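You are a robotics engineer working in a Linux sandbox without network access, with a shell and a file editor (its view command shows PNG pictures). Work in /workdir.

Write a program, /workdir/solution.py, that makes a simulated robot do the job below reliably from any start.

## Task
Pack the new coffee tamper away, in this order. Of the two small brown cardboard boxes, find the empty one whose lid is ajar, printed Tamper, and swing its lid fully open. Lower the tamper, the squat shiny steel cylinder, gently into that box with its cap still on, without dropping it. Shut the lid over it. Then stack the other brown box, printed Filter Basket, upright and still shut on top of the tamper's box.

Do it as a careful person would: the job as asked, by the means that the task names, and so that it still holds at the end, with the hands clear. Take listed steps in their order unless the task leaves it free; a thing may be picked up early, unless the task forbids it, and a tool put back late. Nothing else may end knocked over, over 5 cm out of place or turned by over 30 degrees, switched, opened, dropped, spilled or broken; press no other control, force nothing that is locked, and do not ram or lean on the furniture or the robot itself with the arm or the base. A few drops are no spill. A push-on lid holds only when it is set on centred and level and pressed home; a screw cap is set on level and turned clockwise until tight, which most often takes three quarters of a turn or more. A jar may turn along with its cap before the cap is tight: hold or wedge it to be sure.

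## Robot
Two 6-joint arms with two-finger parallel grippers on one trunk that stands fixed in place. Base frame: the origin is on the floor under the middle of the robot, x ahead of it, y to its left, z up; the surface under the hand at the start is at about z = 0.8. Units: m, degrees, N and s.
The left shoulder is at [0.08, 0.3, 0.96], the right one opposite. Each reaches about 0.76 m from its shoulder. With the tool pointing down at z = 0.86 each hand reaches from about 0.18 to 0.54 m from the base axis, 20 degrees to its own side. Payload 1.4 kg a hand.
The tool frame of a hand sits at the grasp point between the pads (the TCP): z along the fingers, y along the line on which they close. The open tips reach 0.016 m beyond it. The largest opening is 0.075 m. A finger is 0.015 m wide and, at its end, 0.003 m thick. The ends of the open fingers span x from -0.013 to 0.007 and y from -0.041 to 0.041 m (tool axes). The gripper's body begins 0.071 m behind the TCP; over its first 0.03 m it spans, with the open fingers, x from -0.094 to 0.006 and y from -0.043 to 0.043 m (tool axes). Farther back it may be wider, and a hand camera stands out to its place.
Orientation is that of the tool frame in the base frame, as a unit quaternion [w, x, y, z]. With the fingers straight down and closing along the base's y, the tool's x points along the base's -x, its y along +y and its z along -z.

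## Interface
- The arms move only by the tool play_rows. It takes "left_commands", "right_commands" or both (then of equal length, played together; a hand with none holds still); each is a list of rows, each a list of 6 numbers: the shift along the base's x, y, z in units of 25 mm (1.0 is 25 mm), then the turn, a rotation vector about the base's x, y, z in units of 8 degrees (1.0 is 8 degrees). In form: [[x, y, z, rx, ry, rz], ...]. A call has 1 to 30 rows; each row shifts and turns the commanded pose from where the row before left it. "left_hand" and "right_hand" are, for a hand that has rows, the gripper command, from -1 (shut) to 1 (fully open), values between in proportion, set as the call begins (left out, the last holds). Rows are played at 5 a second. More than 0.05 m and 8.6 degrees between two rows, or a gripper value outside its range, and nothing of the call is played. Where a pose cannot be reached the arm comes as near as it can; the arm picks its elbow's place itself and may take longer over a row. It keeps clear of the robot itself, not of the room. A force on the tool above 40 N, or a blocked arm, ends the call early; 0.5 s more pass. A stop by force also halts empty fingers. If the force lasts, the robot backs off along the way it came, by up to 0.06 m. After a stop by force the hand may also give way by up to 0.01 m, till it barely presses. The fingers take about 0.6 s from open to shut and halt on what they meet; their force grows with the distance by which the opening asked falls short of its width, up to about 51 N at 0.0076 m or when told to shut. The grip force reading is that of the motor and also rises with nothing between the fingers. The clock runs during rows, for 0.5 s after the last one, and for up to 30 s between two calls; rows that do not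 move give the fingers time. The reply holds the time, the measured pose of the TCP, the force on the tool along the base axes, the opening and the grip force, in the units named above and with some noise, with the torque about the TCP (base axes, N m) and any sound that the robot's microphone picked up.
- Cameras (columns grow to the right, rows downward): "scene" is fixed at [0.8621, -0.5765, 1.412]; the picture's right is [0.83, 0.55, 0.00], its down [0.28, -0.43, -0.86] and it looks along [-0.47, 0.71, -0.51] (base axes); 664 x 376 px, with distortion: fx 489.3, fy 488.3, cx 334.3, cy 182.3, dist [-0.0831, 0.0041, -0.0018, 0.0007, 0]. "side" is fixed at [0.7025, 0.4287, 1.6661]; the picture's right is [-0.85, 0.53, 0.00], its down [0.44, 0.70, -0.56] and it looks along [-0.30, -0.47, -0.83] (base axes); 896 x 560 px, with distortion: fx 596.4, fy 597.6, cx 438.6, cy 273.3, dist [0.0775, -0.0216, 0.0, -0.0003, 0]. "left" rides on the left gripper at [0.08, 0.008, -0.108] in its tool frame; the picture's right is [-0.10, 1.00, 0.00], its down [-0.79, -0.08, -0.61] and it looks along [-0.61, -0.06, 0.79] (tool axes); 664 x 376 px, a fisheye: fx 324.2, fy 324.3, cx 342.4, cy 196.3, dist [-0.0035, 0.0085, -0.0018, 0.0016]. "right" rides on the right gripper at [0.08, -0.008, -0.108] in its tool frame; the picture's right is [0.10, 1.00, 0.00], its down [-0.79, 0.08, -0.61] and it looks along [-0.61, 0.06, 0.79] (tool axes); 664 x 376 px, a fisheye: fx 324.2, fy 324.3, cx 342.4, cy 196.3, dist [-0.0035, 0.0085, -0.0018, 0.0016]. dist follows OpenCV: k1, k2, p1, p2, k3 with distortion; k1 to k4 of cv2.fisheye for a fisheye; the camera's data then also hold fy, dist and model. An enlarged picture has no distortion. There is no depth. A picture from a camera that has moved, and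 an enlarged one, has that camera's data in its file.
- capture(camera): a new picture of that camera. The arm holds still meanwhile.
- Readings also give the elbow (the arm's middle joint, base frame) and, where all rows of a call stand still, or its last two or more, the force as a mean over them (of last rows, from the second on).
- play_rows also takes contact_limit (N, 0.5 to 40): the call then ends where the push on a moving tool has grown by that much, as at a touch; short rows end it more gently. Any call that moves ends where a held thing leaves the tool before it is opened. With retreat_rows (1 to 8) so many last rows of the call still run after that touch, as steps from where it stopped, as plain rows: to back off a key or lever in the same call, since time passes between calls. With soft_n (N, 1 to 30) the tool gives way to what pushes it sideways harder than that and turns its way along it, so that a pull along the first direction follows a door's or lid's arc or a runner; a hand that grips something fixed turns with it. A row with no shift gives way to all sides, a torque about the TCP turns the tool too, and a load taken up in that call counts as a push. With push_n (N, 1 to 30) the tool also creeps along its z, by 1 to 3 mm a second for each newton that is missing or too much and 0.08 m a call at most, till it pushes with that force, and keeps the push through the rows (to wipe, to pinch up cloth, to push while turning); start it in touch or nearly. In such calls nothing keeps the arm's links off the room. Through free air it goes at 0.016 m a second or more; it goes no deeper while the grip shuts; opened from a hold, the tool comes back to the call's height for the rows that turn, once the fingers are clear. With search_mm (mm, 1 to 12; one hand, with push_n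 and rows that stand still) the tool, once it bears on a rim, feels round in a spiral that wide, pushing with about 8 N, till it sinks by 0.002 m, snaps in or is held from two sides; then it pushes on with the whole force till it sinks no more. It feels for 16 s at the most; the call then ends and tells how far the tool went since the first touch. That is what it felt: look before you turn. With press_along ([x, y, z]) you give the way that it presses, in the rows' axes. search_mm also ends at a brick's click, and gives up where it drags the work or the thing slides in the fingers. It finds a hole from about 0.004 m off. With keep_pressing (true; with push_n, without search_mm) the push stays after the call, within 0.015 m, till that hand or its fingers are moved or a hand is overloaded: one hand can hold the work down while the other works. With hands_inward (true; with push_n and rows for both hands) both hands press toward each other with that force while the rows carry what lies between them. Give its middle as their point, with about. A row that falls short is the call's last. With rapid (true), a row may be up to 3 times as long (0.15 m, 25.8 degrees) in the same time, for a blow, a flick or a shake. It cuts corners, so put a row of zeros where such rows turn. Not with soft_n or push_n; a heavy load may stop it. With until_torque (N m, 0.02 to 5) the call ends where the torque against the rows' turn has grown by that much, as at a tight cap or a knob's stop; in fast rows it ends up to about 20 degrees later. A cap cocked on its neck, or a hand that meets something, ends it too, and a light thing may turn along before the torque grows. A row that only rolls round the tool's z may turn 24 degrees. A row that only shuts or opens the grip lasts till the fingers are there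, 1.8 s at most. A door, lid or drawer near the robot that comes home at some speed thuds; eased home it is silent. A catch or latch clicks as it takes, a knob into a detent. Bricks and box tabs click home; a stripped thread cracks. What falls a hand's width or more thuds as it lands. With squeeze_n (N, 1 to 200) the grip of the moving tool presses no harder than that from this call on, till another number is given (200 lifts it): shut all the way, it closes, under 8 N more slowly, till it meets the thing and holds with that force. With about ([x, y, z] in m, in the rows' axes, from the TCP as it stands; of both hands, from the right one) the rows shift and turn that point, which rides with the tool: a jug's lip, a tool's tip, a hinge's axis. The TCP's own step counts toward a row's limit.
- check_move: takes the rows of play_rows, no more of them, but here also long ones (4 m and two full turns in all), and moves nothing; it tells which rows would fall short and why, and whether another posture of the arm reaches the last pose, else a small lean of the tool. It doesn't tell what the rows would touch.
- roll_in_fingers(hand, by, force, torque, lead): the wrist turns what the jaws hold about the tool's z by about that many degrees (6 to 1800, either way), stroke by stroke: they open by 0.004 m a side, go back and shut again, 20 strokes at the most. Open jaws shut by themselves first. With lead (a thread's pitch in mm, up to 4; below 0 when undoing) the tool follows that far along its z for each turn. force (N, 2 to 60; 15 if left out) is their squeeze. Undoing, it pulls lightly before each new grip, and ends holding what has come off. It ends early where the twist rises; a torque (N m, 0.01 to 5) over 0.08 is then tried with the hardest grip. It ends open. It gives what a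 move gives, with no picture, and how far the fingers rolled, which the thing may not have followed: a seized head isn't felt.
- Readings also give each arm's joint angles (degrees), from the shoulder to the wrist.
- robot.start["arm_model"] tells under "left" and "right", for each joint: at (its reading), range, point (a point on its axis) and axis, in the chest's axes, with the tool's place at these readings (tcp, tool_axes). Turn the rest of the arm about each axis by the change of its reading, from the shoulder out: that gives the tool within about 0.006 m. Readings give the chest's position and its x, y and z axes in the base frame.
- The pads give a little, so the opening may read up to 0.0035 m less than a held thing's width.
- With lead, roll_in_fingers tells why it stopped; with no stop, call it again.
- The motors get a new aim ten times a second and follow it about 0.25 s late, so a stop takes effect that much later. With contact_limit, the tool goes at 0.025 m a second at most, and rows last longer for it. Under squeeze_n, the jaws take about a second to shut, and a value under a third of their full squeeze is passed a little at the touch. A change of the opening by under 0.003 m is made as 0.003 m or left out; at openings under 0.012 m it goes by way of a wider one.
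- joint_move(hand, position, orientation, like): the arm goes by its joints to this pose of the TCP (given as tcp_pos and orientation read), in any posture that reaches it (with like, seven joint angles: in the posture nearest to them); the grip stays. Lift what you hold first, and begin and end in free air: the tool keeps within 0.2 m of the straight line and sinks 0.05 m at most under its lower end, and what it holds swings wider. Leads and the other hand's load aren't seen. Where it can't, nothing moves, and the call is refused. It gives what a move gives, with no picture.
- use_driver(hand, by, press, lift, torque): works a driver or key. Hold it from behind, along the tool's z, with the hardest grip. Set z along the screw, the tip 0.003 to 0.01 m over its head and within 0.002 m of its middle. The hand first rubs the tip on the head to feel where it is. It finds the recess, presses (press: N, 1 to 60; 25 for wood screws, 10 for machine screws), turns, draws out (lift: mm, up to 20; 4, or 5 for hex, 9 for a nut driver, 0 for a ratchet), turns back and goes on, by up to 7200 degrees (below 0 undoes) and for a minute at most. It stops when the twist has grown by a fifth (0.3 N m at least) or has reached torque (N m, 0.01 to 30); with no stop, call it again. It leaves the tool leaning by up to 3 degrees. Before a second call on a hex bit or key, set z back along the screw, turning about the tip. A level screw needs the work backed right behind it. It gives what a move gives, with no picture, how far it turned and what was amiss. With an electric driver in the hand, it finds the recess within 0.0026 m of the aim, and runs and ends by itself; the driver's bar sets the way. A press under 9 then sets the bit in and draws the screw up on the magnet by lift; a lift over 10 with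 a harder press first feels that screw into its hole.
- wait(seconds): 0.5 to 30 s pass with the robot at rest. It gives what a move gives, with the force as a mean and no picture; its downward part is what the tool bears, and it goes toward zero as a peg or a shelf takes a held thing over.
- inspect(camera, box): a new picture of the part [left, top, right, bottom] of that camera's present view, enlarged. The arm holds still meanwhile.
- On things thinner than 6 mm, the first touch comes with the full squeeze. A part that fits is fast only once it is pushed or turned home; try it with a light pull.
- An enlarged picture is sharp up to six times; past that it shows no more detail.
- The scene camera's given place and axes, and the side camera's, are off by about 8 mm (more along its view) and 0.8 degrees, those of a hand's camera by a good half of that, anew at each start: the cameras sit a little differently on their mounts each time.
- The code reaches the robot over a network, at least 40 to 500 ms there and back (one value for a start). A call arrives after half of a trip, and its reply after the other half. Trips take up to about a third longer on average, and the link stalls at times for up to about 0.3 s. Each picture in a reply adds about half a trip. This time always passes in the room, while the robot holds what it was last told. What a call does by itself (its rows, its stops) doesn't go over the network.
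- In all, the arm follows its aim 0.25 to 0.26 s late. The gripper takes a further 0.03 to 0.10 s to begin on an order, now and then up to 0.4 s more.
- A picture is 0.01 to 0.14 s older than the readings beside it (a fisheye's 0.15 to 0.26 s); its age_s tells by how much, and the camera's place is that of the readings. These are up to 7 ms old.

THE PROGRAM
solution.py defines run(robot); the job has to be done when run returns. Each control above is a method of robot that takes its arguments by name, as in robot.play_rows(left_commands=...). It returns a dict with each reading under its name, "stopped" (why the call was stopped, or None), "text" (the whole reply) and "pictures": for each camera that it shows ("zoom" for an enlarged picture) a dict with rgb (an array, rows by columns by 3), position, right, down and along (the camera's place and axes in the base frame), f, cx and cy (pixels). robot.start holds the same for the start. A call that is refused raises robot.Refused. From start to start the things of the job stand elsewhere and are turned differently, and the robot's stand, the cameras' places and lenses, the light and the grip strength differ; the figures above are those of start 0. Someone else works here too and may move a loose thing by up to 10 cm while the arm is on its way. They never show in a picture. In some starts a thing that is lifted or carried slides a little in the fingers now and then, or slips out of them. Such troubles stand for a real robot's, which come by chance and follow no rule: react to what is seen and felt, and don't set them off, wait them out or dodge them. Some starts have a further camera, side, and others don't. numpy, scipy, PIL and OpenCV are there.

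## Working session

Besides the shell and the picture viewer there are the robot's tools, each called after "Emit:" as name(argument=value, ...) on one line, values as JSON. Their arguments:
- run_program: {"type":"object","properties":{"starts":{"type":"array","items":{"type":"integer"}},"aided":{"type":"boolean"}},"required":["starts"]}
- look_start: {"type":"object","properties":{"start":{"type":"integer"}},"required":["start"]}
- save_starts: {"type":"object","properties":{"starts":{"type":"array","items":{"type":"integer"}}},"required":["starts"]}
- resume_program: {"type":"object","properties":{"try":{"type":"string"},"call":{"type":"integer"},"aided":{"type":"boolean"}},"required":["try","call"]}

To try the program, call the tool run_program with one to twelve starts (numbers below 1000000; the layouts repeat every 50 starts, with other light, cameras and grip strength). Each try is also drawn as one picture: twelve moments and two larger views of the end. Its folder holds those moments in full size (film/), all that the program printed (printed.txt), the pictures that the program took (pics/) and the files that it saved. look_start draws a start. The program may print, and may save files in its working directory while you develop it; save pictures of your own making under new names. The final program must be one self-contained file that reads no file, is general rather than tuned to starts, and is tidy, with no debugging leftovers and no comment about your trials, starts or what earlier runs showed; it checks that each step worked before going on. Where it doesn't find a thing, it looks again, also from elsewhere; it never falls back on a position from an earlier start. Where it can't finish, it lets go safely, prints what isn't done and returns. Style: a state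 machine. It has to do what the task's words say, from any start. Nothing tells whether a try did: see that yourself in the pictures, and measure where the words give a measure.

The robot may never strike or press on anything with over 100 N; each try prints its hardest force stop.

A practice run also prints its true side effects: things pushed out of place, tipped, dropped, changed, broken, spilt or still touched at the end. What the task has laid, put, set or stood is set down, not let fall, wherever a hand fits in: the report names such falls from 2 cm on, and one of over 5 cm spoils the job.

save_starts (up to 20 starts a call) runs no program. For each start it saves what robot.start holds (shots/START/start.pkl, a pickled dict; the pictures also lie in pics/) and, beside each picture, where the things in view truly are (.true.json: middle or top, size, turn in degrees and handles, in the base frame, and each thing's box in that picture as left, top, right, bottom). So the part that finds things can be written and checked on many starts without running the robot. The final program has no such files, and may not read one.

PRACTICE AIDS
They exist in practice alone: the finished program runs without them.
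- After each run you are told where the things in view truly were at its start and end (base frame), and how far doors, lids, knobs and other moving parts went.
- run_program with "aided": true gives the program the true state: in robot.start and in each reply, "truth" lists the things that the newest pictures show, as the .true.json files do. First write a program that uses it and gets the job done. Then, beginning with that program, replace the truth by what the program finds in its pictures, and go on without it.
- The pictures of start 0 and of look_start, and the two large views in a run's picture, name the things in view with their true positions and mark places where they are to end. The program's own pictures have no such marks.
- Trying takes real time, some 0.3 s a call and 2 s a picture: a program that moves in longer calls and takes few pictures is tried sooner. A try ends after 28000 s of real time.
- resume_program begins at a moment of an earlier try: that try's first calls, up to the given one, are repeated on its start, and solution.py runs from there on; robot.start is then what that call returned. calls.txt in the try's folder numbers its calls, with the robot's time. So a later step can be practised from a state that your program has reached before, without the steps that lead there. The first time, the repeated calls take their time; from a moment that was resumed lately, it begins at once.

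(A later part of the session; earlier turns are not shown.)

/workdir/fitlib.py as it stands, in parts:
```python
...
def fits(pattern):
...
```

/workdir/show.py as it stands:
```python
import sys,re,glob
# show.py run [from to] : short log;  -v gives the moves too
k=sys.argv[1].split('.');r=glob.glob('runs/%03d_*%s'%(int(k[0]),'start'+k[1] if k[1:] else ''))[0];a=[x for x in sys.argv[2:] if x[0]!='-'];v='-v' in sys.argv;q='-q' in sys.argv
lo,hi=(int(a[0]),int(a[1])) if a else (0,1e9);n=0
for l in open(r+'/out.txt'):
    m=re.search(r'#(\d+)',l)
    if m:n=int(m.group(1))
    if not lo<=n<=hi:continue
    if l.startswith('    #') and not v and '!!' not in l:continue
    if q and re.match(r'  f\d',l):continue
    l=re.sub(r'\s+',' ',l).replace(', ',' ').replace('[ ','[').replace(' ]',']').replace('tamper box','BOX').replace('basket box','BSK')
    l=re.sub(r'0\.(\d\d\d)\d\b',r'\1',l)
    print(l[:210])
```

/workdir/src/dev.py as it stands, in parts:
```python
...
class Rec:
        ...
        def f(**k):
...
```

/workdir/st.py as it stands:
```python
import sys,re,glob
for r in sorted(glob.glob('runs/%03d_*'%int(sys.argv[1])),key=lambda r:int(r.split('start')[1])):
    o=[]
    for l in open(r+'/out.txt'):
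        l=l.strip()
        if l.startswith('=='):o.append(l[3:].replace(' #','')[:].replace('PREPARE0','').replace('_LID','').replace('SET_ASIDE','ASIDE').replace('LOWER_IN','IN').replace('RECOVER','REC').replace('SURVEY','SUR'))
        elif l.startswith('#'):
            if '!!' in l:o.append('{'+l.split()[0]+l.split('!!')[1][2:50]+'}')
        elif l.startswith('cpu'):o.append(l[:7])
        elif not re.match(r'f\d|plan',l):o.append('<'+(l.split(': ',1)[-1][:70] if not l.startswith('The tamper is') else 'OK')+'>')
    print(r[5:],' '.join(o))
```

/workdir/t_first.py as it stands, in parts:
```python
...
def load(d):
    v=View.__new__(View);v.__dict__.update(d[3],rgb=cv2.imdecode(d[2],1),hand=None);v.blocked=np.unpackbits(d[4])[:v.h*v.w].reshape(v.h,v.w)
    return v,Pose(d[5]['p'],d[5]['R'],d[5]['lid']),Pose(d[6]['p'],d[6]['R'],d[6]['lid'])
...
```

```bash
cd /workdir && python3 st.py 32 | cut -c1-250; python3 - <<'EOF'
import pickle
F=pickle.load(open('runs/032_start156/fits.pkl','rb'))
print([(f['n'],f['truth']['basket box lid']['now']) for f in F if f['n']>135])
EOF
python3 show.py 32.156 138 183 -v | cut -c1-170
```

```text
032_start150  SUR6 OPEN13 PICK35 ASIDE48 PICK62 IN75 SHUT106 {#126'heard: thud']} PICK134 STACK144 CHECK160 <OK> cpu 33 
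032_start151  SUR6 OPEN17 PICK42 ASIDE55 PICK71 IN79 SHUT110 PICK150 ASIDE164 PICK182 STACK203 CHECK219 <OK> cpu 40 
032_start152  SUR6 OPEN11 PICK31 <something is in the way of the left hand> REC54 SUR58 PICK65 ASIDE76 PICK93 IN103 SHUT138 {#161'heard: thud']} PICK167 STACK179 CHECK193 <OK> cpu 33 
032_start153  SUR6 OPEN14 PICK34 ASIDE48 PICK60 IN73 SHUT106 {#131'heard: thud']} PICK136 STACK145 CHECK161 <OK> cpu 31 
032_start154  SUR6 OPEN14 PICK35 ASIDE47 PICK63 IN74 SHUT116 PICK144 STACK158 CHECK175 <OK> cpu 26 
032_start155  SUR6 OPEN15 PICK33 ASIDE51 PICK69 IN83 SHUT135 PICK161 STACK173 CHECK189 <OK> cpu 29 
032_start156  SUR6 OPEN17 PICK41 ASIDE59 PICK77 IN93 SHUT121 {#142'heard: thud']} PICK149 STACK164 CHECK180 <OK> cpu 31 
032_start157  SUR6 OPEN13 PICK36 ASIDE51 PICK66 IN75 SHUT100 {#121'heard: thud']} PICK127 STACK140 CHECK156 <OK> cpu 37 
[(137, -0.0), (139, -0.0), (149, -0.0), (149, -0.0), (152, -0.0), (154, -0.0), (156, -0.0), (160, -0.0), (162, -0.0), (164, -0.0), (167, -0.0), (167, -0.0), (169, 0.0), (180, 7.7), (183, 7.7)]
 #138 t218 r n7 [312 -0.064 921] lag [-0.4 0.6 -1.] F [0.2 -0.3 1.6] op 074 0.0 | B[317 -118 834]/0 L31.9 [646 243 832]/0 
 f55 #139 fit BOX [320. -105.4 802.9] yaw 90.4 tilt [-1.4 -2.4] lid 30.8 m0.75 s0.75 l0.80 v0.95 ERR [0.2 7.6 4.6] y-0.6 l-1.1 
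 #140 t223 r n17 [0.312 -051 900] lag [-0.4 -0.8 0.] F [0.7 -1.3 1.7] op 074 0.0 | B[317 -118 834]/0 L6.0 [646 243 832]/0 
 #141 t225 r n7 [311 -051 897] lag [0.4 -1.2 0.7] F [-0.1 -0.3 1.8] op 074 0.0 | B[317 -118 834]/0 L2.5 [646 243 832]/0 
 #142 t227 r n7 [311 -050 894] lag [-0.1 -1.7 0.5] F [0.8 -0.3 2.2] op 074 0.1 | B[317 -118 834]/0 L-0.0 [646 243 832]/0 !! ['heard: thud'] 
 #143 t229 r n7 [311 -0.051 894] lag [-0.3 -1.5 -1.6] F [0.6 0.4 3.9] op 074 0.1 | B[317 -118 834]/0 L-0.0 [646 243 832]/0 
 #144 t231 r n7 [312 -051 894] lag [-0.5 -1.2 -4.] F [1.6 1.4 6.4] op 074 0.1 | B[317 -118 834]/0 L-0.0 [646 243 832]/0 
 #145 t233 r n7 [312 -051 894] lag [-0.8 -1. -6.3] F [0.0 1.3 7.8] op 074 0.0 | B[318 -118 834]/0 L-0.0 [646 243 832]/0 
 #146 t234 r n7 [312 -050 895] lag [0.3 -0.8 -1.3] F [1.5 0.7 0.7] op 074 0.1 | B[318 -118 834]/0 L-0.0 [646 243 832]/0 
 #147 t236 r n6 [313 -052 904] lag [-1.7 -0. 3.2] F [-0.2 0.6 -1.1] op 074 0.0 | B[318 -118 834]/0 L-0.0 [646 243 832]/0 
 #148 t238 r n7 [299 -059 965] lag [0.9 0. -0.2] F [0.5 -0.1 -1.7] op 074 0.0 | B[318 -118 834]/0 L-0.0 [646 243 832]/0 
 f56 #149 fit BOX [321.1 -103.6 805.] yaw 90.7 tilt [-1.8 -2.5] lid -1.3 m0.68 s0.68 l0.59 v1.00 ERR [-1.9 7.4 6.5] y-0.3 l-1.3 
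 f57 #149 fit tamper [326.1 -100. 814.3] yaw 90.7 tilt [-2.6 -1.9] lid 0.0 m0.19 s0.19 l0.50 v0.73 ERR [0.1 14. 12.7] y0.0 l0.0 
== PICK #149 
 plan ('left' 43 (0.034 0.002 0.0) 0 'cost 0.4' None 'turn' 180) 
 #150 t245 r n20 [232 -417 990] lag [0.3 -1.6 -0.1] F [1.4 -0.7 1.8] op 074 0.1 | B[318 -118 834]/0 L-0.0 [646 243 832]/0 
 #151 t250 l n20 [567 222 920] lag [3.7 -0.6 3.6] F [-4.0 1.9 -0.1] op 074 0.1 | B[318 -118 834]/0 L-0.0 [646 243 832]/0 
 f58 #152 fit BSK [647.9 243.1 795.1] yaw 10.2 tilt [0.1 0.4] lid 0.0 m0.81 s0.81 l0.50 v1.00 ERR [2.1 1.1 -4.7] y1.2 l0.0 
 plan ('left' 46 (0.034 0.002 0.0) 0 'cost 0.1' None 'turn' 180) 
 #153 t252 l n4 [583 0.23 922] lag [-1.8 2.2 -1.9] F [-1.8 -0.4 2.0] op 074 0.0 | B[318 -118 834]/0 L-0.0 [646 243 832]/0 
 f59 #154 fit BSK [648.3 245.6 795.3] yaw 10.3 tilt [0.1 0.4] lid 0.0 m0.85 s0.85 l0.50 v0.95 ERR [2.5 3.6 -4.4] y1.3 l0.0 
 #155 t256 l n13 [0.643 245 880] lag [1.9 0.2 0.9] F [-6.3 0.3 0.0] op 074 0.1 | B[318 -118 834]/0 L-0.0 [646 243 832]/0 
 f60 #156 fit BSK [650.1 243.8 796.1] yaw 10.2 tilt [0.2 0.4] lid 0.0 m0.87 s0.87 l0.50 v0.86 ERR [4.3 1.5 -3.9] y1.2 l0.0 
 #157 t257 l n3 [646 244 882] lag [-0.6 -0.7 0.4] F [-4.8 -0.4 -1.0] op 074 0.1 | B[318 -118 834]/0 L-0.0 [646 243 832]/0 
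 #158 t258 l n3 [646 244 882] lag [0. -0.8 -0.1] F [-4.5 0.6 0.6] op 074 0.0 | B[318 -118 834]/0 L-0.0 [646 243 832]/0 
 #159 t260 l n3 [647 243 0.883] lag [-1.4 0.5 -1.] F [-7.2 1.1 0.6] op 074 0.0 | B[318 -118 834]/0 L-0.0 [646 243 832]/0 
 f61 #160 fit BSK [650.1 243.2 796.4] yaw 10.3 tilt [0.1 0.5] lid 0.0 m0.87 s0.87 l0.50 v0.81 ERR [4.2 1. -3.6] y1.3 l0.0 
 #161 t262 l n8 [645 0.242 848] lag [0.8 1.4 -2.5] F [0.0 0.3 2.4] op 074 0.1 | B[318 -118 834]/0 L-0.0 [646 243 832]/0 
 f62 #162 fit BSK [649.7 241. 796.3] yaw 10.0 tilt [1.5 0.4] lid -0.0 m0.92 s0.92 l0.50 v0.79 ERR [5.1 -1.6 -3.5] y1.0 l-0.0 
 #163 t265 l n7 [645 242 846] lag [0.7 1.2 -0.5] F [-3.3 1.0 1.1] op 067 14.6 | B[318 -118 834]/0 L-0.0 [646 244 832]/0 
 f63 #164 fit BSK [649.7 242.9 795.7] yaw 10.9 tilt [2.9 0.4] lid -0.0 m0.90 s0.90 l0.50 v0.76 ERR [6.2 -0.7 -4.1] y1.9 l-0.0 
== STACK #164 
 #165 t272 l n30 [520 -003 992] lag [-94.4 -80.4 -38.6] F [1.1 -0.2 -0.7] op 067 15.0 | B[318 -118 834]/0 L-0.0 [521 -5 977]/3 
 #166 t274 l n10 [428 -083 955] lag [-2.5 -0.3 -2.1] F [3.0 -1.2 1.5] op 067 15.2 | B[318 -118 834]/0 L-0.0 [429 -88 941]/3 
 f64 #167 fit BSK [429.1 -87.6 905.3] yaw -88.1 tilt [-0.5 -1.3] lid 0.0 m0.82 s0.82 l0.50 v0.76 ERR [-0.3 -0.8 -3.6] y1.9 l0.0 
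 f65 #167 fit BOX [310.2 -118.5 800.8] yaw 92.4 tilt [2.6 -0.7] lid -0.9 m0.68 s0.68 l0.66 v0.81 ERR [-0.5 -2.5 -4.1] y1.4 l-0.9 
 #168 t280 l n13 [315 -116 937] lag [2.4 0.7 0.7] F [4.5 -3.1 0.4] op 067 15.2 | B[318 -118 834]/0 L-0.0 [314 -121 922]/4 
 f66 #169 fit BSK [312.5 -120.3 886.6] yaw -87.5 tilt [2.9 -1.1] lid 0.0 m0.82 s0.82 l0.50 v0.77 ERR [1. -0.3 -3.4] y2.5 l0.0 
 #170 t281 l n3 [0.317 -115 927] lag [0.6 0.5 1.2] F [-2.0 1.3 0.4] op 067 15.0 | B[318 -118 834]/0 L-0.0 [313 -123 913]/4 
 #171 t282 l n2 [317 -114 925] lag [-0.1 -0.6 -1.4] F [0.4 -0.6 1.7] op 067 15.4 | B[318 -118 834]/0 L-0.0 [314 -122 910]/4 
 #172 t284 l n7 [318 -0.115 0.923] lag [-0.9 -0.4 -1.6] F [-0.8 -0.6 1.7] op 067 14.8 | B[318 -118 834]/0 L-0.0 [315 -122 908]/4 
 #173 t286 l n7 [318 -0.115 920] lag [-0.9 -0.4 -1.7] F [-0.3 -0.2 2.3] op 067 14.9 | B[318 -118 834]/0 L-0.0 [315 -122 906]/4 
 #174 t288 l n7 [318 -115 0.919] lag [-0.9 -0.3 -2.6] F [-0.5 -1.4 1.7] op 067 14.7 | B[318 -118 834]/0 L-0.0 [315 -121 904]/4 
 #175 t290 l n7 [318 -115 918] lag [-1.3 0.4 -4.7] F [1.9 -2.0 3.3] op 067 15.2 | B[318 -118 834]/0 L-0.0 [316 -122 904]/4 
 #176 t292 l n7 [318 -113 920] lag [0.7 -1.9 -1.9] F [-0.9 -0.2 -1.0] op 067 14.5 | B[318 -118 834]/0 L-0.0 [315 -120 905]/3 
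 #177 t293 l n4 [318 -114 920] lag [0.7 -1.7 -1.9] F [-0.9 1.7 0.1] op 074 0.0 | B[318 -118 834]/0 L-0.0 [314 -121 901]/0 
 #178 t296 l n11 [321 -087 949] lag [-1.7 0.4 3.7] F [-3.2 1.4 -2.2] op 074 0.1 | B[318 -118 834]/0 L-0.0 [315 -120 901]/0 
 #179 t298 l n6 [322 -061 981] lag [0.2 0.3 0.5] F [0.5 -2.2 -2.1] op 074 0.0 | B[318 -118 834]/0 L-0.0 [315 -120 901]/0 
 f67 #180 fit BSK [316.4 -116.1 867.9] yaw -89.2 tilt [2. 0.1] lid 0.0 m0.58 s0.58 l0.50 v0.83 ERR [5.3 4.1 -1.4] y3.8 l-7.7 
== CHECK #180 
 #181 t304 l n23 [232 417 992] lag [1.1 1. -2.8] F [-0.1 -1.3 -0.8] op 074 0.1 | B[318 -118 834]/0 L-0.0 [315 -120 901]/0 
 f68 #183 fit BSK [301.8 -134.1 869.7] yaw -92.8 tilt [1.7 4.7] lid 0.0 m0.66 s0.66 l0.50 v1.00 ERR [-11.4 -9.2 0.5] y0.2 l-7.7 
The tamper is packed its box is shut and the BSK stands on it. 
cpu 31 mounts [[2.2 -5.1 1.2 3.2 7.3 8.8] [-0.6 -2.5 -3.3 3.2 -1.3 -2.0]] 
```

```bash
cd /workdir && ls && wc -l src/*.py && cat src/job.py
```

```text
blk.py
blk2.py
col.py
col2.py
det.py
devlib.py
e1.py
e10.py
e11.py
e12.py
e2.py
e3.py
e4.py
e5.py
e6.py
e7.py
e8.py
e9.py
ed.py
fitlib.py
fric.py
fric2.py
fric3.py
mk.sh
mont.py
off.py
old
p1.py
p2.py
p3.py
p4.py
p5.py
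pics
runs
sag.py
shots
show.py
solution.py
src
st.py
start0
t_b.py
t_cal.py
t_card.py
t_cl.py
t_clut.py
t_cmd.py
t_con.py
t_d.py
t_desc.py
t_dist.py
t_end.py
t_f.py
t_false.py
t_far.py
t_far2.py
t_first.py
t_first2.py
t_h2.py
t_h3.py
t_h4.py
t_h5.py
t_h6.py
t_h7.py
t_hinge.py
t_j.py
t_lean.py
t_like.py
t_obj.py
t_off.py
t_open.py
t_piv.py
t_plan.py
t_r.py
t_rand.py
t_raw.py
t_rel.py
t_rel2.py
t_rel3.py
t_rel4.py
t_rel5.py
t_rim.py
t_ring.py
t_s2.py
t_shut.py
t_sl.py
t_sp.py
t_srch.py
t_st.py
t_st2.py
t_st3.py
t_stall.py
t_tilt.py
t_touch.py
t_vis.py
t_wide.py
t_wide2.py
t_wide3.py
t_x.py
tab.py
v
   357 src/arm.py
    90 src/dev.py
    45 src/head.py
   612 src/job.py
   403 src/plan.py
   540 src/vision.py
  2047 total


# ---------------------------------------------------------------- the job

class State(Enum):
    PREPARE = auto()
    SURVEY = auto()
    OPEN_LID = auto()
    PICK = auto()
    NUDGE = auto()
    SET_ASIDE = auto()
    LOWER_IN = auto()
    SHUT_LID = auto()
    STACK = auto()
    CHECK = auto()
    RECOVER = auto()
    GIVE_UP = auto()
    DONE = auto()


SURE = 0.54                     # the least merit of a fit that is believed anywhere
WIDE, CLOSE = slack(0.017, 0.015, 3, 6, 6), slack(0.005, 0.004, 1.5, 2, 3)
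OVERHEAD, FELT = slack(0.006, 0.007, 1.5, 2, 2), slack(0.005, 0.0015, 1.5, 3, 2)
IN_HAND, PUSHED = slack(0.004, 0.005, 4, 2, 0), slack(0.008, 0.004, 3, 5, 12)
MOST_SETBACKS, MOST_STATES = 10, 100


def apart(a, b):
    return np.linalg.norm((a - b)[:2]) > 0.05


def likeliest(found):
    """Of the (rank, pose, thing) found, the best one, or the best two that are two things at two places."""
    pairs = [(a, b) for a, b in itertools.combinations(found, 2) if a[2] is not b[2] and apart(a[1].p, b[1].p)]
    return max(pairs + [(entry,) for entry in found], key=lambda entries: sum(e[0] - 0.45 for e in entries), default=())


class Job:
    """A state machine: each state's method does one step, checks it, and returns the next state."""

    def __init__(self, robot):
        self.robot = robot
        readings = dict(robot.start)
        self.arms = [Arm(robot, side, readings) for side in ("left", "right")]
        self.cameras = [name for name in ("side", "scene") if name in robot.start["pictures"]]
        self.box = Thing("tamper box", Box(0.066, 0.068, 0.068))
        self.tamper = Thing("tamper", Tamper(), width=0.049, force=60, weight=5.5,
                            holds=((0.032, 0.003, 0.0), (0.054, -0.003, 0.3), (0.058, -0.004, 5.0)),
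                            leeway=0.002, cruise=0.03)
        self.basket = Thing("basket box", Box(0.068, 0.068, 0.064, shut=True), width=0.068, force=14, weight=0.5,
                            holds=((0.034, 0.002, 0.0), (0.046, 0.002, 0.3), (0.046, -0.016, 1.0), (0.05, -0.021, 4.0)))
        self.table = Table([self.box, self.tamper, self.basket])
        self.lid = LID_AJAR
        self.packed = self.lost = False
        self.move = self.grip = self.origin = None
        self.setbacks = self.vain_looks = 0

    def run(self):
        state = State.PREPARE
        for count in itertools.count():
            if state is State.DONE:
                return
            if count > MOST_STATES or self.setbacks > MOST_SETBACKS:
                state = State.GIVE_UP
            try:
                state = getattr(self, state.name.lower())()
            except (Setback, self.robot.Refused) as trouble:
                print(f"{state.name}: {trouble}")
                self.setbacks += 1
                state = State.DONE if state is State.GIVE_UP else State.RECOVER

    @property
    def cargo(self):
        return self.basket if self.packed else self.tamper

    @property
    def wanted(self):
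        """The things that are neither packed away nor in the hand."""
        return [thing for thing in self.table.things
                if not (self.packed and thing is self.tamper or self.grip and thing is self.cargo)]

    def missing(self, kind=object):
        return [thing for thing in self.wanted if not thing.pose and isinstance(thing.model, kind)]

    @property
    def stacked(self):
        if not (self.box.pose and self.basket.pose) or self.grip:
            return False
        offset = self.box.pose.local(self.basket.pose.p)
        return np.linalg.norm(offset[:2]) < 0.018 and offset[2] > self.box.model.height / 2

    def next_step(self):
        if not self.packed:
            return State.PICK if self.box.pose.lid > LID_OPEN else State.OPEN_LID
        if self.stacked:
            return State.CHECK
        return State.PICK if self.box.pose.lid < LID_SHUT else State.SHUT_LID

    def seat(self, thing):
        """Where a thing belongs, in the frame of the tamper's box."""
        return self.box.model.seat(thing is self.tamper)

    # ---- states

    def prepare(self):
        for arm in self.arms:
            arm.line(raised(arm.pose, 0.085), opening=MAX_OPENING, hold=3)
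            arm.calibrate()
            self.park(arm)
            if arm.mount_support < 0.5:
                arm.calibrate()
        return State.SURVEY

    def survey(self):
        """Finds the things with the fixed cameras and, where those don't show them, with the hands' cameras."""
        before = {thing: thing.pose for thing in self.table.things}
        for thing in self.wanted:
            thing.pose = None
        views = []
        for view, enlarge in self.overviews():
            views.append(view)
            self.find(view, enlarge, before)
        if not self.grip:
            self.table.forget()
        for view in views:
            self.table.carve(view, 0.45 if view.fisheye else 2.0)
        missing = self.missing()
        self.lost = bool(missing)
        for thing in missing:
            thing.pose = before[thing]
        if missing and self.grip:
            return self.replan(direct=False)
        if missing:
            raise Setback("can't find the " + " or the ".join(thing.name for thing in missing))
        return self.replan() if self.grip else self.next_step()

    def open_lid(self):
        self.watch(self.swing_lid(True), self.box, PUSHED)
        if self.lid < LID_OPEN:
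            raise Setback("the lid is not fully open")
        return self.next_step()

    def shut_lid(self):
        arm, box = self.swing_lid(False), self.box
        view = arm.look()
        self.watch(arm, box, PUSHED, view)
        seen = box.pose
        self.believe(box, Pose(seen.p, seen.R, LID_STOP))
        if self.seated(view, self.tamper):
            raise Setback("the tamper still shows")
        self.believe(box, seen)
        if self.lid > LID_SHUT:
            raise Setback("the lid is not quite shut")
        return self.next_step()

    def pick(self):
        thing = self.cargo
        move = self.close_in(thing, self.plan_move)
        if not move and thing is self.basket:
            return State.NUDGE
        if not move:
            raise Setback("no arm can get at the tamper")
        self.move = move
        move.arm.set_fingers(0, thing.force)
        if not self.fingers_hold():
            raise Setback(f"the fingers missed the {thing.name}")
        self.watch(move.arm, thing, CLOSE)
        self.origin = thing.pose
        self.note_grip()
        return self.delivery()

    def nudge(self):
        """Turns the basket box where it stands so far off that the fingers can only take it face on."""
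        thing = self.basket
        nudge = self.close_in(thing, lambda: plan_nudge(self.table, self.arms, thing))
        if not nudge:
            raise Setback("no arm can get at the basket box")
        arm, start = nudge.arm, nudge.arm.pose
        arm.line(thing.pose.tool(nudge.end), 0.015)
        arm.line(start, 0.04)
        arm.line(drawn_back(start, FAR))
        thing.pose = thing.pose.moved(np.r_[0, 0, 0, nudge.turn * UP, 0])
        self.watch(arm, thing, slack(0.015, 0.005, 2, 12, 0))
        return State.PICK

    def set_aside(self):
        """Stands the thing on a free place of the table, to be taken anew from there."""
        arm, place = self.move.arm, self.move.place
        self.travel(arm, self.over(place, 0.03))
        self.check_grip()
        self.set_down(self.over(place, 0.0), 0.018)
        self.let_go(MAX_OPENING)
        arm.line(drawn_back(arm.pose, FAR))
        self.watch(arm, self.cargo, WIDE)
        return self.next_step()

    def lower_in(self):
        arm, tamper, box = self.move.arm, self.tamper, self.box
        rim = box.model.height
        self.bring_over(rim + 0.02)
        self.enter_box()
        self.set_down(self.over(box.pose, self.seat(tamper)[2]), 0.007)
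        self.let_go(tamper.width + RELEASE)
        self.slip_out()
        arm.line(drawn_back(arm.pose, NEAR), opening=MAX_OPENING)
        view = arm.look()
        tamper.pose = None
        self.watch(arm, box, CLOSE, view)
        self.find_seated(view, tamper)
        if not self.packed:
            raise Setback("the tamper doesn't show in its box")
        return self.next_step()

    def stack(self):
        arm, top = self.move.arm, self.seat(self.basket)[2]
        self.bring_over(top + 0.022)
        self.check_grip()
        arm.reach(self.over(self.box.pose, top + 0.012), 0.03, np.eye(3) / [0.002, 0.002, 0.003])
        self.set_down(self.over(self.box.pose, top), 0.007)
        self.let_go(MAX_OPENING)
        arm.line(drawn_back(arm.pose, NEAR), 0.03)
        arm.line(drawn_back(arm.pose, NEAR))
        self.watch(arm, self.basket, CLOSE)
        if not self.stacked:
            raise Setback("the basket box doesn't stand on the other")
        return State.CHECK

    def check(self):
        """With the hands clear, looks whether the stack still stands."""
        for arm in self.arms:
            self.park(arm)
        verdicts = []
        for camera in self.cameras:
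            view = self.enlarged(camera, self.overview(camera), self.basket.pose.p - 0.02 * UP)
            verdicts.append(self.table.sight(view, self.basket, self.basket.pose.upright(), WIDE))
            if verdicts[-1].merit > self.basket.model.trust:
                break
        else:
            if any(pose.seen > 0.7 for pose in verdicts):
                self.basket.pose = None
                raise Setback("the stack doesn't show any more")
        print("The tamper is packed, its box is shut, and the basket box stands on it.")
        return State.DONE

    def recover(self):
        """Draws back, keeping hold of what is still held, so that the table can be surveyed again."""
        if self.grip and self.fingers_hold():
            arm = self.move.arm
            height = max(TABLE_Z + 0.12 - self.carried().p[2], 0.005)
            arm.play([arm.pose] * 4 + straight(arm.pose, raised(arm.pose, height), 0.05), load=self.cargo.weight)
            self.travel(arm, arm.aside())
            self.check_grip(keep=False)
            return State.SURVEY
        self.grip = None
        for arm in self.arms:
            if not arm.resting:
                arm.relax(load=0.0)
                arm.set_fingers(MAX_OPENING if arm.opening > 0.02 else 0.0, 5)
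                arm.line(drawn_back(arm.pose, 0.05), 0.05)
                self.park(arm)
        return State.CHECK if self.stacked else State.SURVEY

    def give_up(self):
        steps = ["open the tamper's box", "lower the tamper into it", "shut its lid", "stack the basket box on it"]
        done = 2 + (self.lid < LID_SHUT) if self.packed else int(self.lid > LID_OPEN)
        print("Not done: " + "; ".join(steps[done:]) + ".")
        if self.grip and self.fingers_hold():
            self.move.place, self.move.turn = self.origin, 0.0
            self.set_aside()
        self.grip = None
        self.recover()
        return State.DONE

    # ---- finding things

    def overview(self, camera):
        return self.masked(self.robot.capture(camera=camera)["pictures"][camera])

    def masked(self, pic):
        view = View(pic)
        for arm in self.arms:
            arm.mask(view)
        return view

    def enlarged(self, camera, view, place):
        half = 0.12 * view.scale(place) * np.array([view.w / view.h, 1])
        size = np.array([view.w, view.h])
        corner = np.clip(view.pixels(place + 0.05 * UP) - half, 0, size - 2 * half)
        box = np.r_[corner, corner + 2 * half].astype(int).tolist()
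        return self.masked(self.robot.inspect(camera=camera, box=box)["pictures"]["zoom"])

    def overviews(self):
        """Views of the table, each with a means to enlarge a place, till all that is wanted has been found."""
        for camera in self.cameras:
            view = self.overview(camera)
            yield view, partial(self.enlarged, camera, view)
        for arm in self.arms:
            for distance, tilt in ((0.28, 18), (0.38, 35), (0.48, 45)):
                if self.grip or not self.missing():
                    break
                self.travel(arm, arm.lookout(-0.45, distance, 1.01, tilt))
                view = arm.look()
                yield view, lambda place: view
            if not self.grip:
                self.park(arm)

    def find(self, view, enlarge, before):
        """Looks closer for the things that have no pose: at their last ones, which before holds, then elsewhere."""
        def free(place):
            return all(apart(thing.pose.p, place) for thing in self.table.things if thing.pose)

        for thing in self.missing():
            if before[thing] and free(before[thing].p):
                place = np.r_[before[thing].p[:2], TABLE_Z]
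                pose = recognise(enlarge(place), thing.model, place, [before[thing].yaw], self.lids(thing, True))
                if pose.merit > SURE + 0.1 and free(pose.p) and self.may_be(thing, pose):
                    self.believe(thing, pose)
        for kind in (Box, Tamper):
            things, found = self.missing(kind), []
            for place in filter(free, things[0].model.candidates(view) if things else []):
                found += [entry for entry in self.identify(enlarge(place), place, things, before) if free(entry[1].p)]
                if sum(rank > 0.72 for rank, _, _ in likeliest(found)) == len(things):
                    break
            for _, pose, thing in likeliest(found):
                self.believe(thing, pose)
            if kind is Box and self.box.pose and self.cargo in self.missing() and self.move:
                self.find_seated(enlarge(self.box.pose.p + self.seat(self.cargo)), self.cargo)

    def may_be(self, thing, pose):
        """Till the tamper is in it, its box is known by its raised lid."""
        return thing is not self.box or self.packed or pose.lid > LID_RAISED

    def lids(self, thing, unsure):
        """The angles at which a thing's lid is looked for."""
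        if thing is not self.box:
            return [0.0]
        return [self.lid, *np.radians(range(150, -1, -25))] if unsure else [self.lid]

    def identify(self, view, place, things, before):
        """Rank, pose and thing for all that may stand at a place. Two shut boxes are told apart by their last places."""
        for thing in things:
            pose = recognise(view, thing.model, place, thing.model.yaws, self.lids(thing, self.lost))
            if pose.merit > SURE and self.may_be(thing, pose):
                way = np.linalg.norm((pose.p - before[thing].p)[:2]) if before[thing] else 0.0
                yield pose.rank - max(way - 0.1, 0), pose, thing

    def seated(self, view, thing):
        """The thing's pose if it shows where it belongs: in the box or on it."""
        box = self.box.pose
        pose = self.table.sight(view, thing, Pose(box.at(self.seat(thing)), box.R), slack(0.003, 0.004, 2, 2, 0))
        return pose if pose.merit > thing.model.trust else None

    def find_seated(self, view, thing):
        thing.pose = pose = self.seated(view, thing)
        if pose and thing is self.tamper and np.linalg.norm(self.box.pose.local(pose.p) - self.seat(thing)) < 0.009:
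            self.packed, thing.pose = True, None

    def believe(self, thing, pose):
        thing.pose = pose
        if thing is self.box:
            self.lid = pose.lid

    def watch(self, arm, thing, sigma, view=None):
        """Takes a thing's pose from the hand's camera and returns how far it is from the last one."""
        view, prior, first = view or arm.look(), thing.pose.standing(), sigma is WIDE
        pose = self.table.sight(view, thing, prior if first else thing.pose, sigma, first and thing is self.box)
        if pose.merit < thing.model.trust:
            raise Setback(f"the {thing.name} isn't where it was last seen")
        if not self.may_be(thing, pose):
            self.basket.pose, thing.pose, self.lid = pose, None, LID_AJAR
            raise Setback("that box is shut, so it must be the basket box")
        self.believe(thing, pose)
        self.table.carve(view, 0.35)
        return np.linalg.norm((pose.upright().p - prior.p)[:2]) + 0.05 * abs(wrap(pose.yaw - prior.yaw))

    # ---- moving the hands

    def park(self, arm):
        if not arm.resting:
            arm.play(self.table.route(arm, arm.rest))

    def travel(self, arm, pose):
        for other in self.arms:
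            if other is not arm:
                self.park(other)
        if np.linalg.norm(pose[0] - arm.pose[0]) < 0.03 and np.linalg.norm(turn_between(arm.pose[1], pose[1])) < 0.2:
            path = straight(arm.pose, pose, 0.08)
        else:
            path = self.table.route(arm, pose, self.grip and (self.cargo, self.grip.at(self.cargo.model.hull())))
        load = self.cargo.weight if self.grip else 0.0
        arm.play([arm.pose] * (5 if load > arm.load else 0) + path, load=load)

    def look_closer(self, thing):
        """Takes a thing's pose anew from the nearer hand."""
        arm = min(self.arms, key=lambda arm: arm.distance_to(thing.pose.p))
        distance = np.clip(arm.distance_to(thing.pose.p) - 0.1, 0.25, 0.56)
        heading = arm.heading_to(thing.pose.p) * arm.outward
        self.travel(arm, arm.lookout(heading, distance, 0.96, np.interp(distance, [0.25, 0.56], [10, 50])))
        self.watch(arm, thing, WIDE)

    def plan_move(self):
        """The best move for the cargo; none if it is awkward and turning the basket box would help."""
        move = MovePlanner(self.table, self.arms, self.cargo, self.box).plan()
        awkward = move and self.packed and move.cost > 12
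        return None if awkward and plan_nudge(self.table, self.arms, self.basket) else move

    def close_in(self, thing, planner):
        """Plans a grasp or push and brings the hand to its beginning, looking again on the way. Returns the plan."""
        for _ in range(4):
            plan = planner() or self.look_closer(thing) or planner()
            if not plan:
                return None
            arm = plan.arm
            self.travel(arm, drawn_back(thing.pose.standing().tool(plan.entry(thing.pose.lid)), FAR))
            if abs(arm.opening - plan.opening) > 0.003:
                arm.set_fingers(plan.opening, 5)
            if self.watch(arm, thing, WIDE) < 0.012:
                break
        first = thing.pose
        for stage, within in ((partial(plan.hover, thing.model), [0.004, 0.001, 0.004]), (plan.entry, thing.leeway)):
            for _ in range(3):
                pose = thing.pose.tool(stage(thing.pose.lid))
                tolerance = pose[1] / within
                arm.reach(pose, 0.04, tolerance)
                thing.pose = first
                if self.watch(arm, thing, CLOSE) > 0.015:
                    raise Setback(f"the {thing.name} has moved")
                if np.linalg.norm((thing.pose.tool(stage(thing.pose.lid))[0] - arm.pose[0]) @ tolerance) < 1.4:
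                    break
        return plan

    def swing_lid(self, opens):
        """Pushes the lid round its hinge with a finger, and returns the arm that did it."""
        box = self.box
        stroke = self.close_in(box, lambda: plan_stroke(self.table, self.arms, box, opens))
        if not stroke:
            raise Setback("no arm can get at the lid")
        arm, lids = stroke.arm, stroke.angles(box.pose.lid)
        for part in np.array_split(lids, 1 + len(lids) // 8):
            corners = [arm.pose] + [box.pose.tool(stroke.pushing(lid)) for lid in part]
            speed = 0.025 if opens or part[-1] > 0.2 else 0.01
            arm.play([pose for a, b in zip(corners, corners[1:]) for pose in straight(a, b, speed)], hold=0)
            self.lid = box.pose.lid = part[-1]
            if part[-1] != stroke.end and not self.lid_follows(arm, opens):
                arm.line(corners[0], 0.025)
                arm.line(box.pose.tool(stroke.at(part[0], 0.02)), 0.025)
                raise Setback("the lid doesn't follow the finger")
        if not opens:
            arm.touch_down(0.028)
            arm.relax()
        self.lid = box.pose.lid = LID_STOP * opens
        clear = box.pose.tool(stroke.exit())
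        arm.line(clear, 0.03)
        arm.line(drawn_back(clear, 0.05))
        return arm

    def lid_follows(self, arm, opens):
        """Whether the lid, as far as it shows, has come as far as it was pushed, and the box has stayed down."""
        pose = self.box.pose
        seen = self.table.sight(arm.look(), self.box, pose, slack(0.006, 0.004, 4, 3, 10))
        lag, lean = (pose.lid - seen.lid) * (1 if opens else -1), abs(seen.R[:, 2] @ pose.R[:, 0])
        return seen.merit < self.box.model.trust or (lag < np.radians(12) and lean < np.radians(6))

    # ---- carrying

    def fingers_hold(self):
        return -0.006 < self.move.arm.opening - self.cargo.width < 0.012

    def note_grip(self):
        (p, R), pose = self.move.arm.pose, self.cargo.pose
        self.grip = Pose((pose.p - p) @ R, R.T @ pose.R)

    def carried(self):
        p, R = self.move.arm.pose
        return Pose(p + R @ self.grip.p, R @ self.grip.R)

    def over(self, place, height):
        """The tool pose at which the held thing's foot is this high over a place, turned as planned."""
        R = about_z(self.move.turn) @ self.grip.R.T
        p, R = place.tool((height * UP - R @ self.grip.p, R))
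        leaned = self.move.arm.attainable((p, R))[1]
        return p + (R - leaned) @ self.grip.p, leaned

    def check_grip(self, keep=True):
        """Sees how the thing sits in the fingers now, and returns the view."""
        thing, view = self.cargo, self.move.arm.look()
        if not self.fingers_hold():
            raise Setback(f"the {thing.name} has slipped out of the fingers")
        for sigma in (IN_HAND, 3 * IN_HAND):
            thing.pose = fit(view, thing.model, self.carried(), sigma)
            if thing.pose.merit > thing.model.trust:
                self.note_grip()
                return view
        thing.pose = self.carried()
        if keep:
            raise Setback(f"can't make out how the {thing.name} sits in the fingers")

    def replan(self, direct=True):
        move = MovePlanner(self.table, self.arms, self.cargo, self.box).plan(self.move, direct)
        if move is None:
            raise Setback(f"no place to take the {self.cargo.name} to")
        self.move = move
        return self.delivery()

    def delivery(self):
        return State.SET_ASIDE if self.move.place else State.STACK if self.packed else State.LOWER_IN

    def vantage(self, height):
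        """A tool pose beside the box and near it, dipped if need be, from which the box shows past the held thing."""
        arm, held = self.move.arm, self.grip.at(self.cargo.model.hull())
        p, R = self.over(self.box.pose.upright(), height)
        across, wanted = unit(R[:, 1] * [1, 1, 0]), min(0.7 + 0.12 * self.vain_looks, 0.95)
        askew = min(0.012 * (1 + self.vain_looks), 0.035)

        def option(side, back, dip):
            shift = side * across - back * np.cross(across, UP) + 0.03 * dip * UP
            pose = p + shift, rotvec(dip * across) @ R
            points = np.vstack([arm.shape(pose, MAX_OPENING)[0], Pose(*pose).at(held)])
            way_in = points - np.linspace(0, 0.8, 7)[:, None, None] * shift
            unseen = max(wanted - arm.would_show(self.box, raised(pose, askew), held), 0)
            cost = (2 * unseen + 3 * np.linalg.norm(shift) + 0.4 * dip + 0.5 * np.linalg.norm(pose[0] - arm.pose[0])
                    + 0.02 / max(arm.kin.inverse(*pose)[1], 0.01)
                    + 100 * max(0.02 - self.table.gaps(way_in, 0.0, [self.cargo]).min(), 0)
                    + 20 * self.table.crowding(self.table.clutter, points, 0.0))
            return cost, pose

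        options = itertools.product((-0.11, -0.08, 0.08, 0.11), (0, 0.02, 0.045, 0.075, 0.11), (0, 0.2, 0.4))
        return min(itertools.starmap(option, options), key=lambda entry: entry[0])[1]

    def bring_over(self, height):
        """Looks at the box from beside it, then brings the held thing over it, this high above its foot."""
        arm, box = self.move.arm, self.box
        for _ in range(3):
            level = box.pose.upright().p[2]
            self.travel(arm, self.vantage(height + 0.005))
            view = self.check_grip()
            self.vain_looks += 1
            moved = self.watch(arm, box, WIDE, view)
            self.vain_looks = 0
            if moved > 0.05 or arm.kin.inverse(*self.over(box.pose, height))[1] < 0:
                raise Setback("the box has moved")
            if moved < 0.02 and abs(box.pose.upright().p[2] - level - 0.005) < 0.016:
                break
        arm.line(self.over(box.pose, height), 0.06)

    def centre(self, aim, sigma):
        """Brings the tamper to just over the box's rim, looking and correcting. Returns the last view."""
        arm, rim = self.move.arm, self.box.model.height
        for height in rim + np.array([0.013, 0.007, 0.007, 0.007, 0.007]):
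            arm.reach(aim(height), 0.03, np.eye(3) / [0.0008, 0.0008, 0.003])
            view = self.check_grip()
            self.watch(arm, self.box, sigma, view)
            if height < rim + 0.01 and np.linalg.norm((aim(height)[0] - arm.pose[0])[:2]) < 0.0012:
                break
        return view

    def enter_box(self):
        """Lowers the tamper most of the way into the box. If it meets the rim it is lifted again, and the next try
        goes by the height at which that was felt, and shies away from the side to which the box has dragged it."""
        arm, box, rim = self.move.arm, self.box, self.box.model.height
        sigma, shy = OVERHEAD, np.zeros(3)

        def aim(height):
            p, R = self.over(box.pose, height)
            return p + shy, R

        for _ in range(4):
            view = self.centre(aim, sigma)
            for depth in (0.0, 0.004, 0.008, 0.012, 0.017, 0.026, 0.04):
                arm.line(aim(rim - depth), 0.015)
                drag = np.linalg.norm(arm.lag[:2])
                if arm.lag[2] < -0.0075 or drag > 0.005:
                    break
            else:
                return
            ray, rise = box.pose.at(rim * UP) - view.p, arm.pose[0][2] - aim(rim)[0][2]
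            shy = 0.0015 * unit(arm.lag * [1, 1, 0]) * (drag > 0.004)
            arm.relax()
            arm.line(aim(rim + 0.018 + max(rise, 0)), 0.03)
            if rise > -0.008:
                box.pose.p, sigma = box.pose.p + ray * rise / ray[2], FELT
        raise Setback("the tamper keeps meeting the rim")

    def set_down(self, pose, doubt):
        """Lowers the tool to within doubt of the pose, then on till the held thing stands."""
        self.move.arm.line(raised(pose, doubt), 0.025)
        if not self.move.arm.touch_down(2 * doubt + 0.008):
            raise Setback(f"nothing bears the {self.cargo.name}")

    def slip_out(self):
        """Lifts the barely opened fingers out of the box; if it comes along, tries again with them less open."""
        arm, box, down = self.move.arm, self.box, self.move.arm.pose
        for opening in (self.tamper.width + 0.0005, self.tamper.width - 0.0005, None):
            arm.line(raised(down, 0.022), 0.03)
            halfway = Pose(box.pose.p + 0.008 * UP, box.pose.R, box.pose.lid)
            if fit(arm.look(), box.model, halfway, slack(0.003, 0.009, 2, 2, 2)).p[2] - box.pose.p[2] < 0.011:
                return
            arm.line(down, 0.02)
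            if opening is None:
                raise Setback("the fingers stick in the box")
            arm.set_fingers(0, 5)
            arm.set_fingers(opening, 2)

    def let_go(self, opening):
        arm = self.move.arm
        arm.relax(load=0.0)
        self.cargo.pose, self.grip = self.carried(), None
        arm.set_fingers(opening)


def run(robot):
    Job(robot).run()
```

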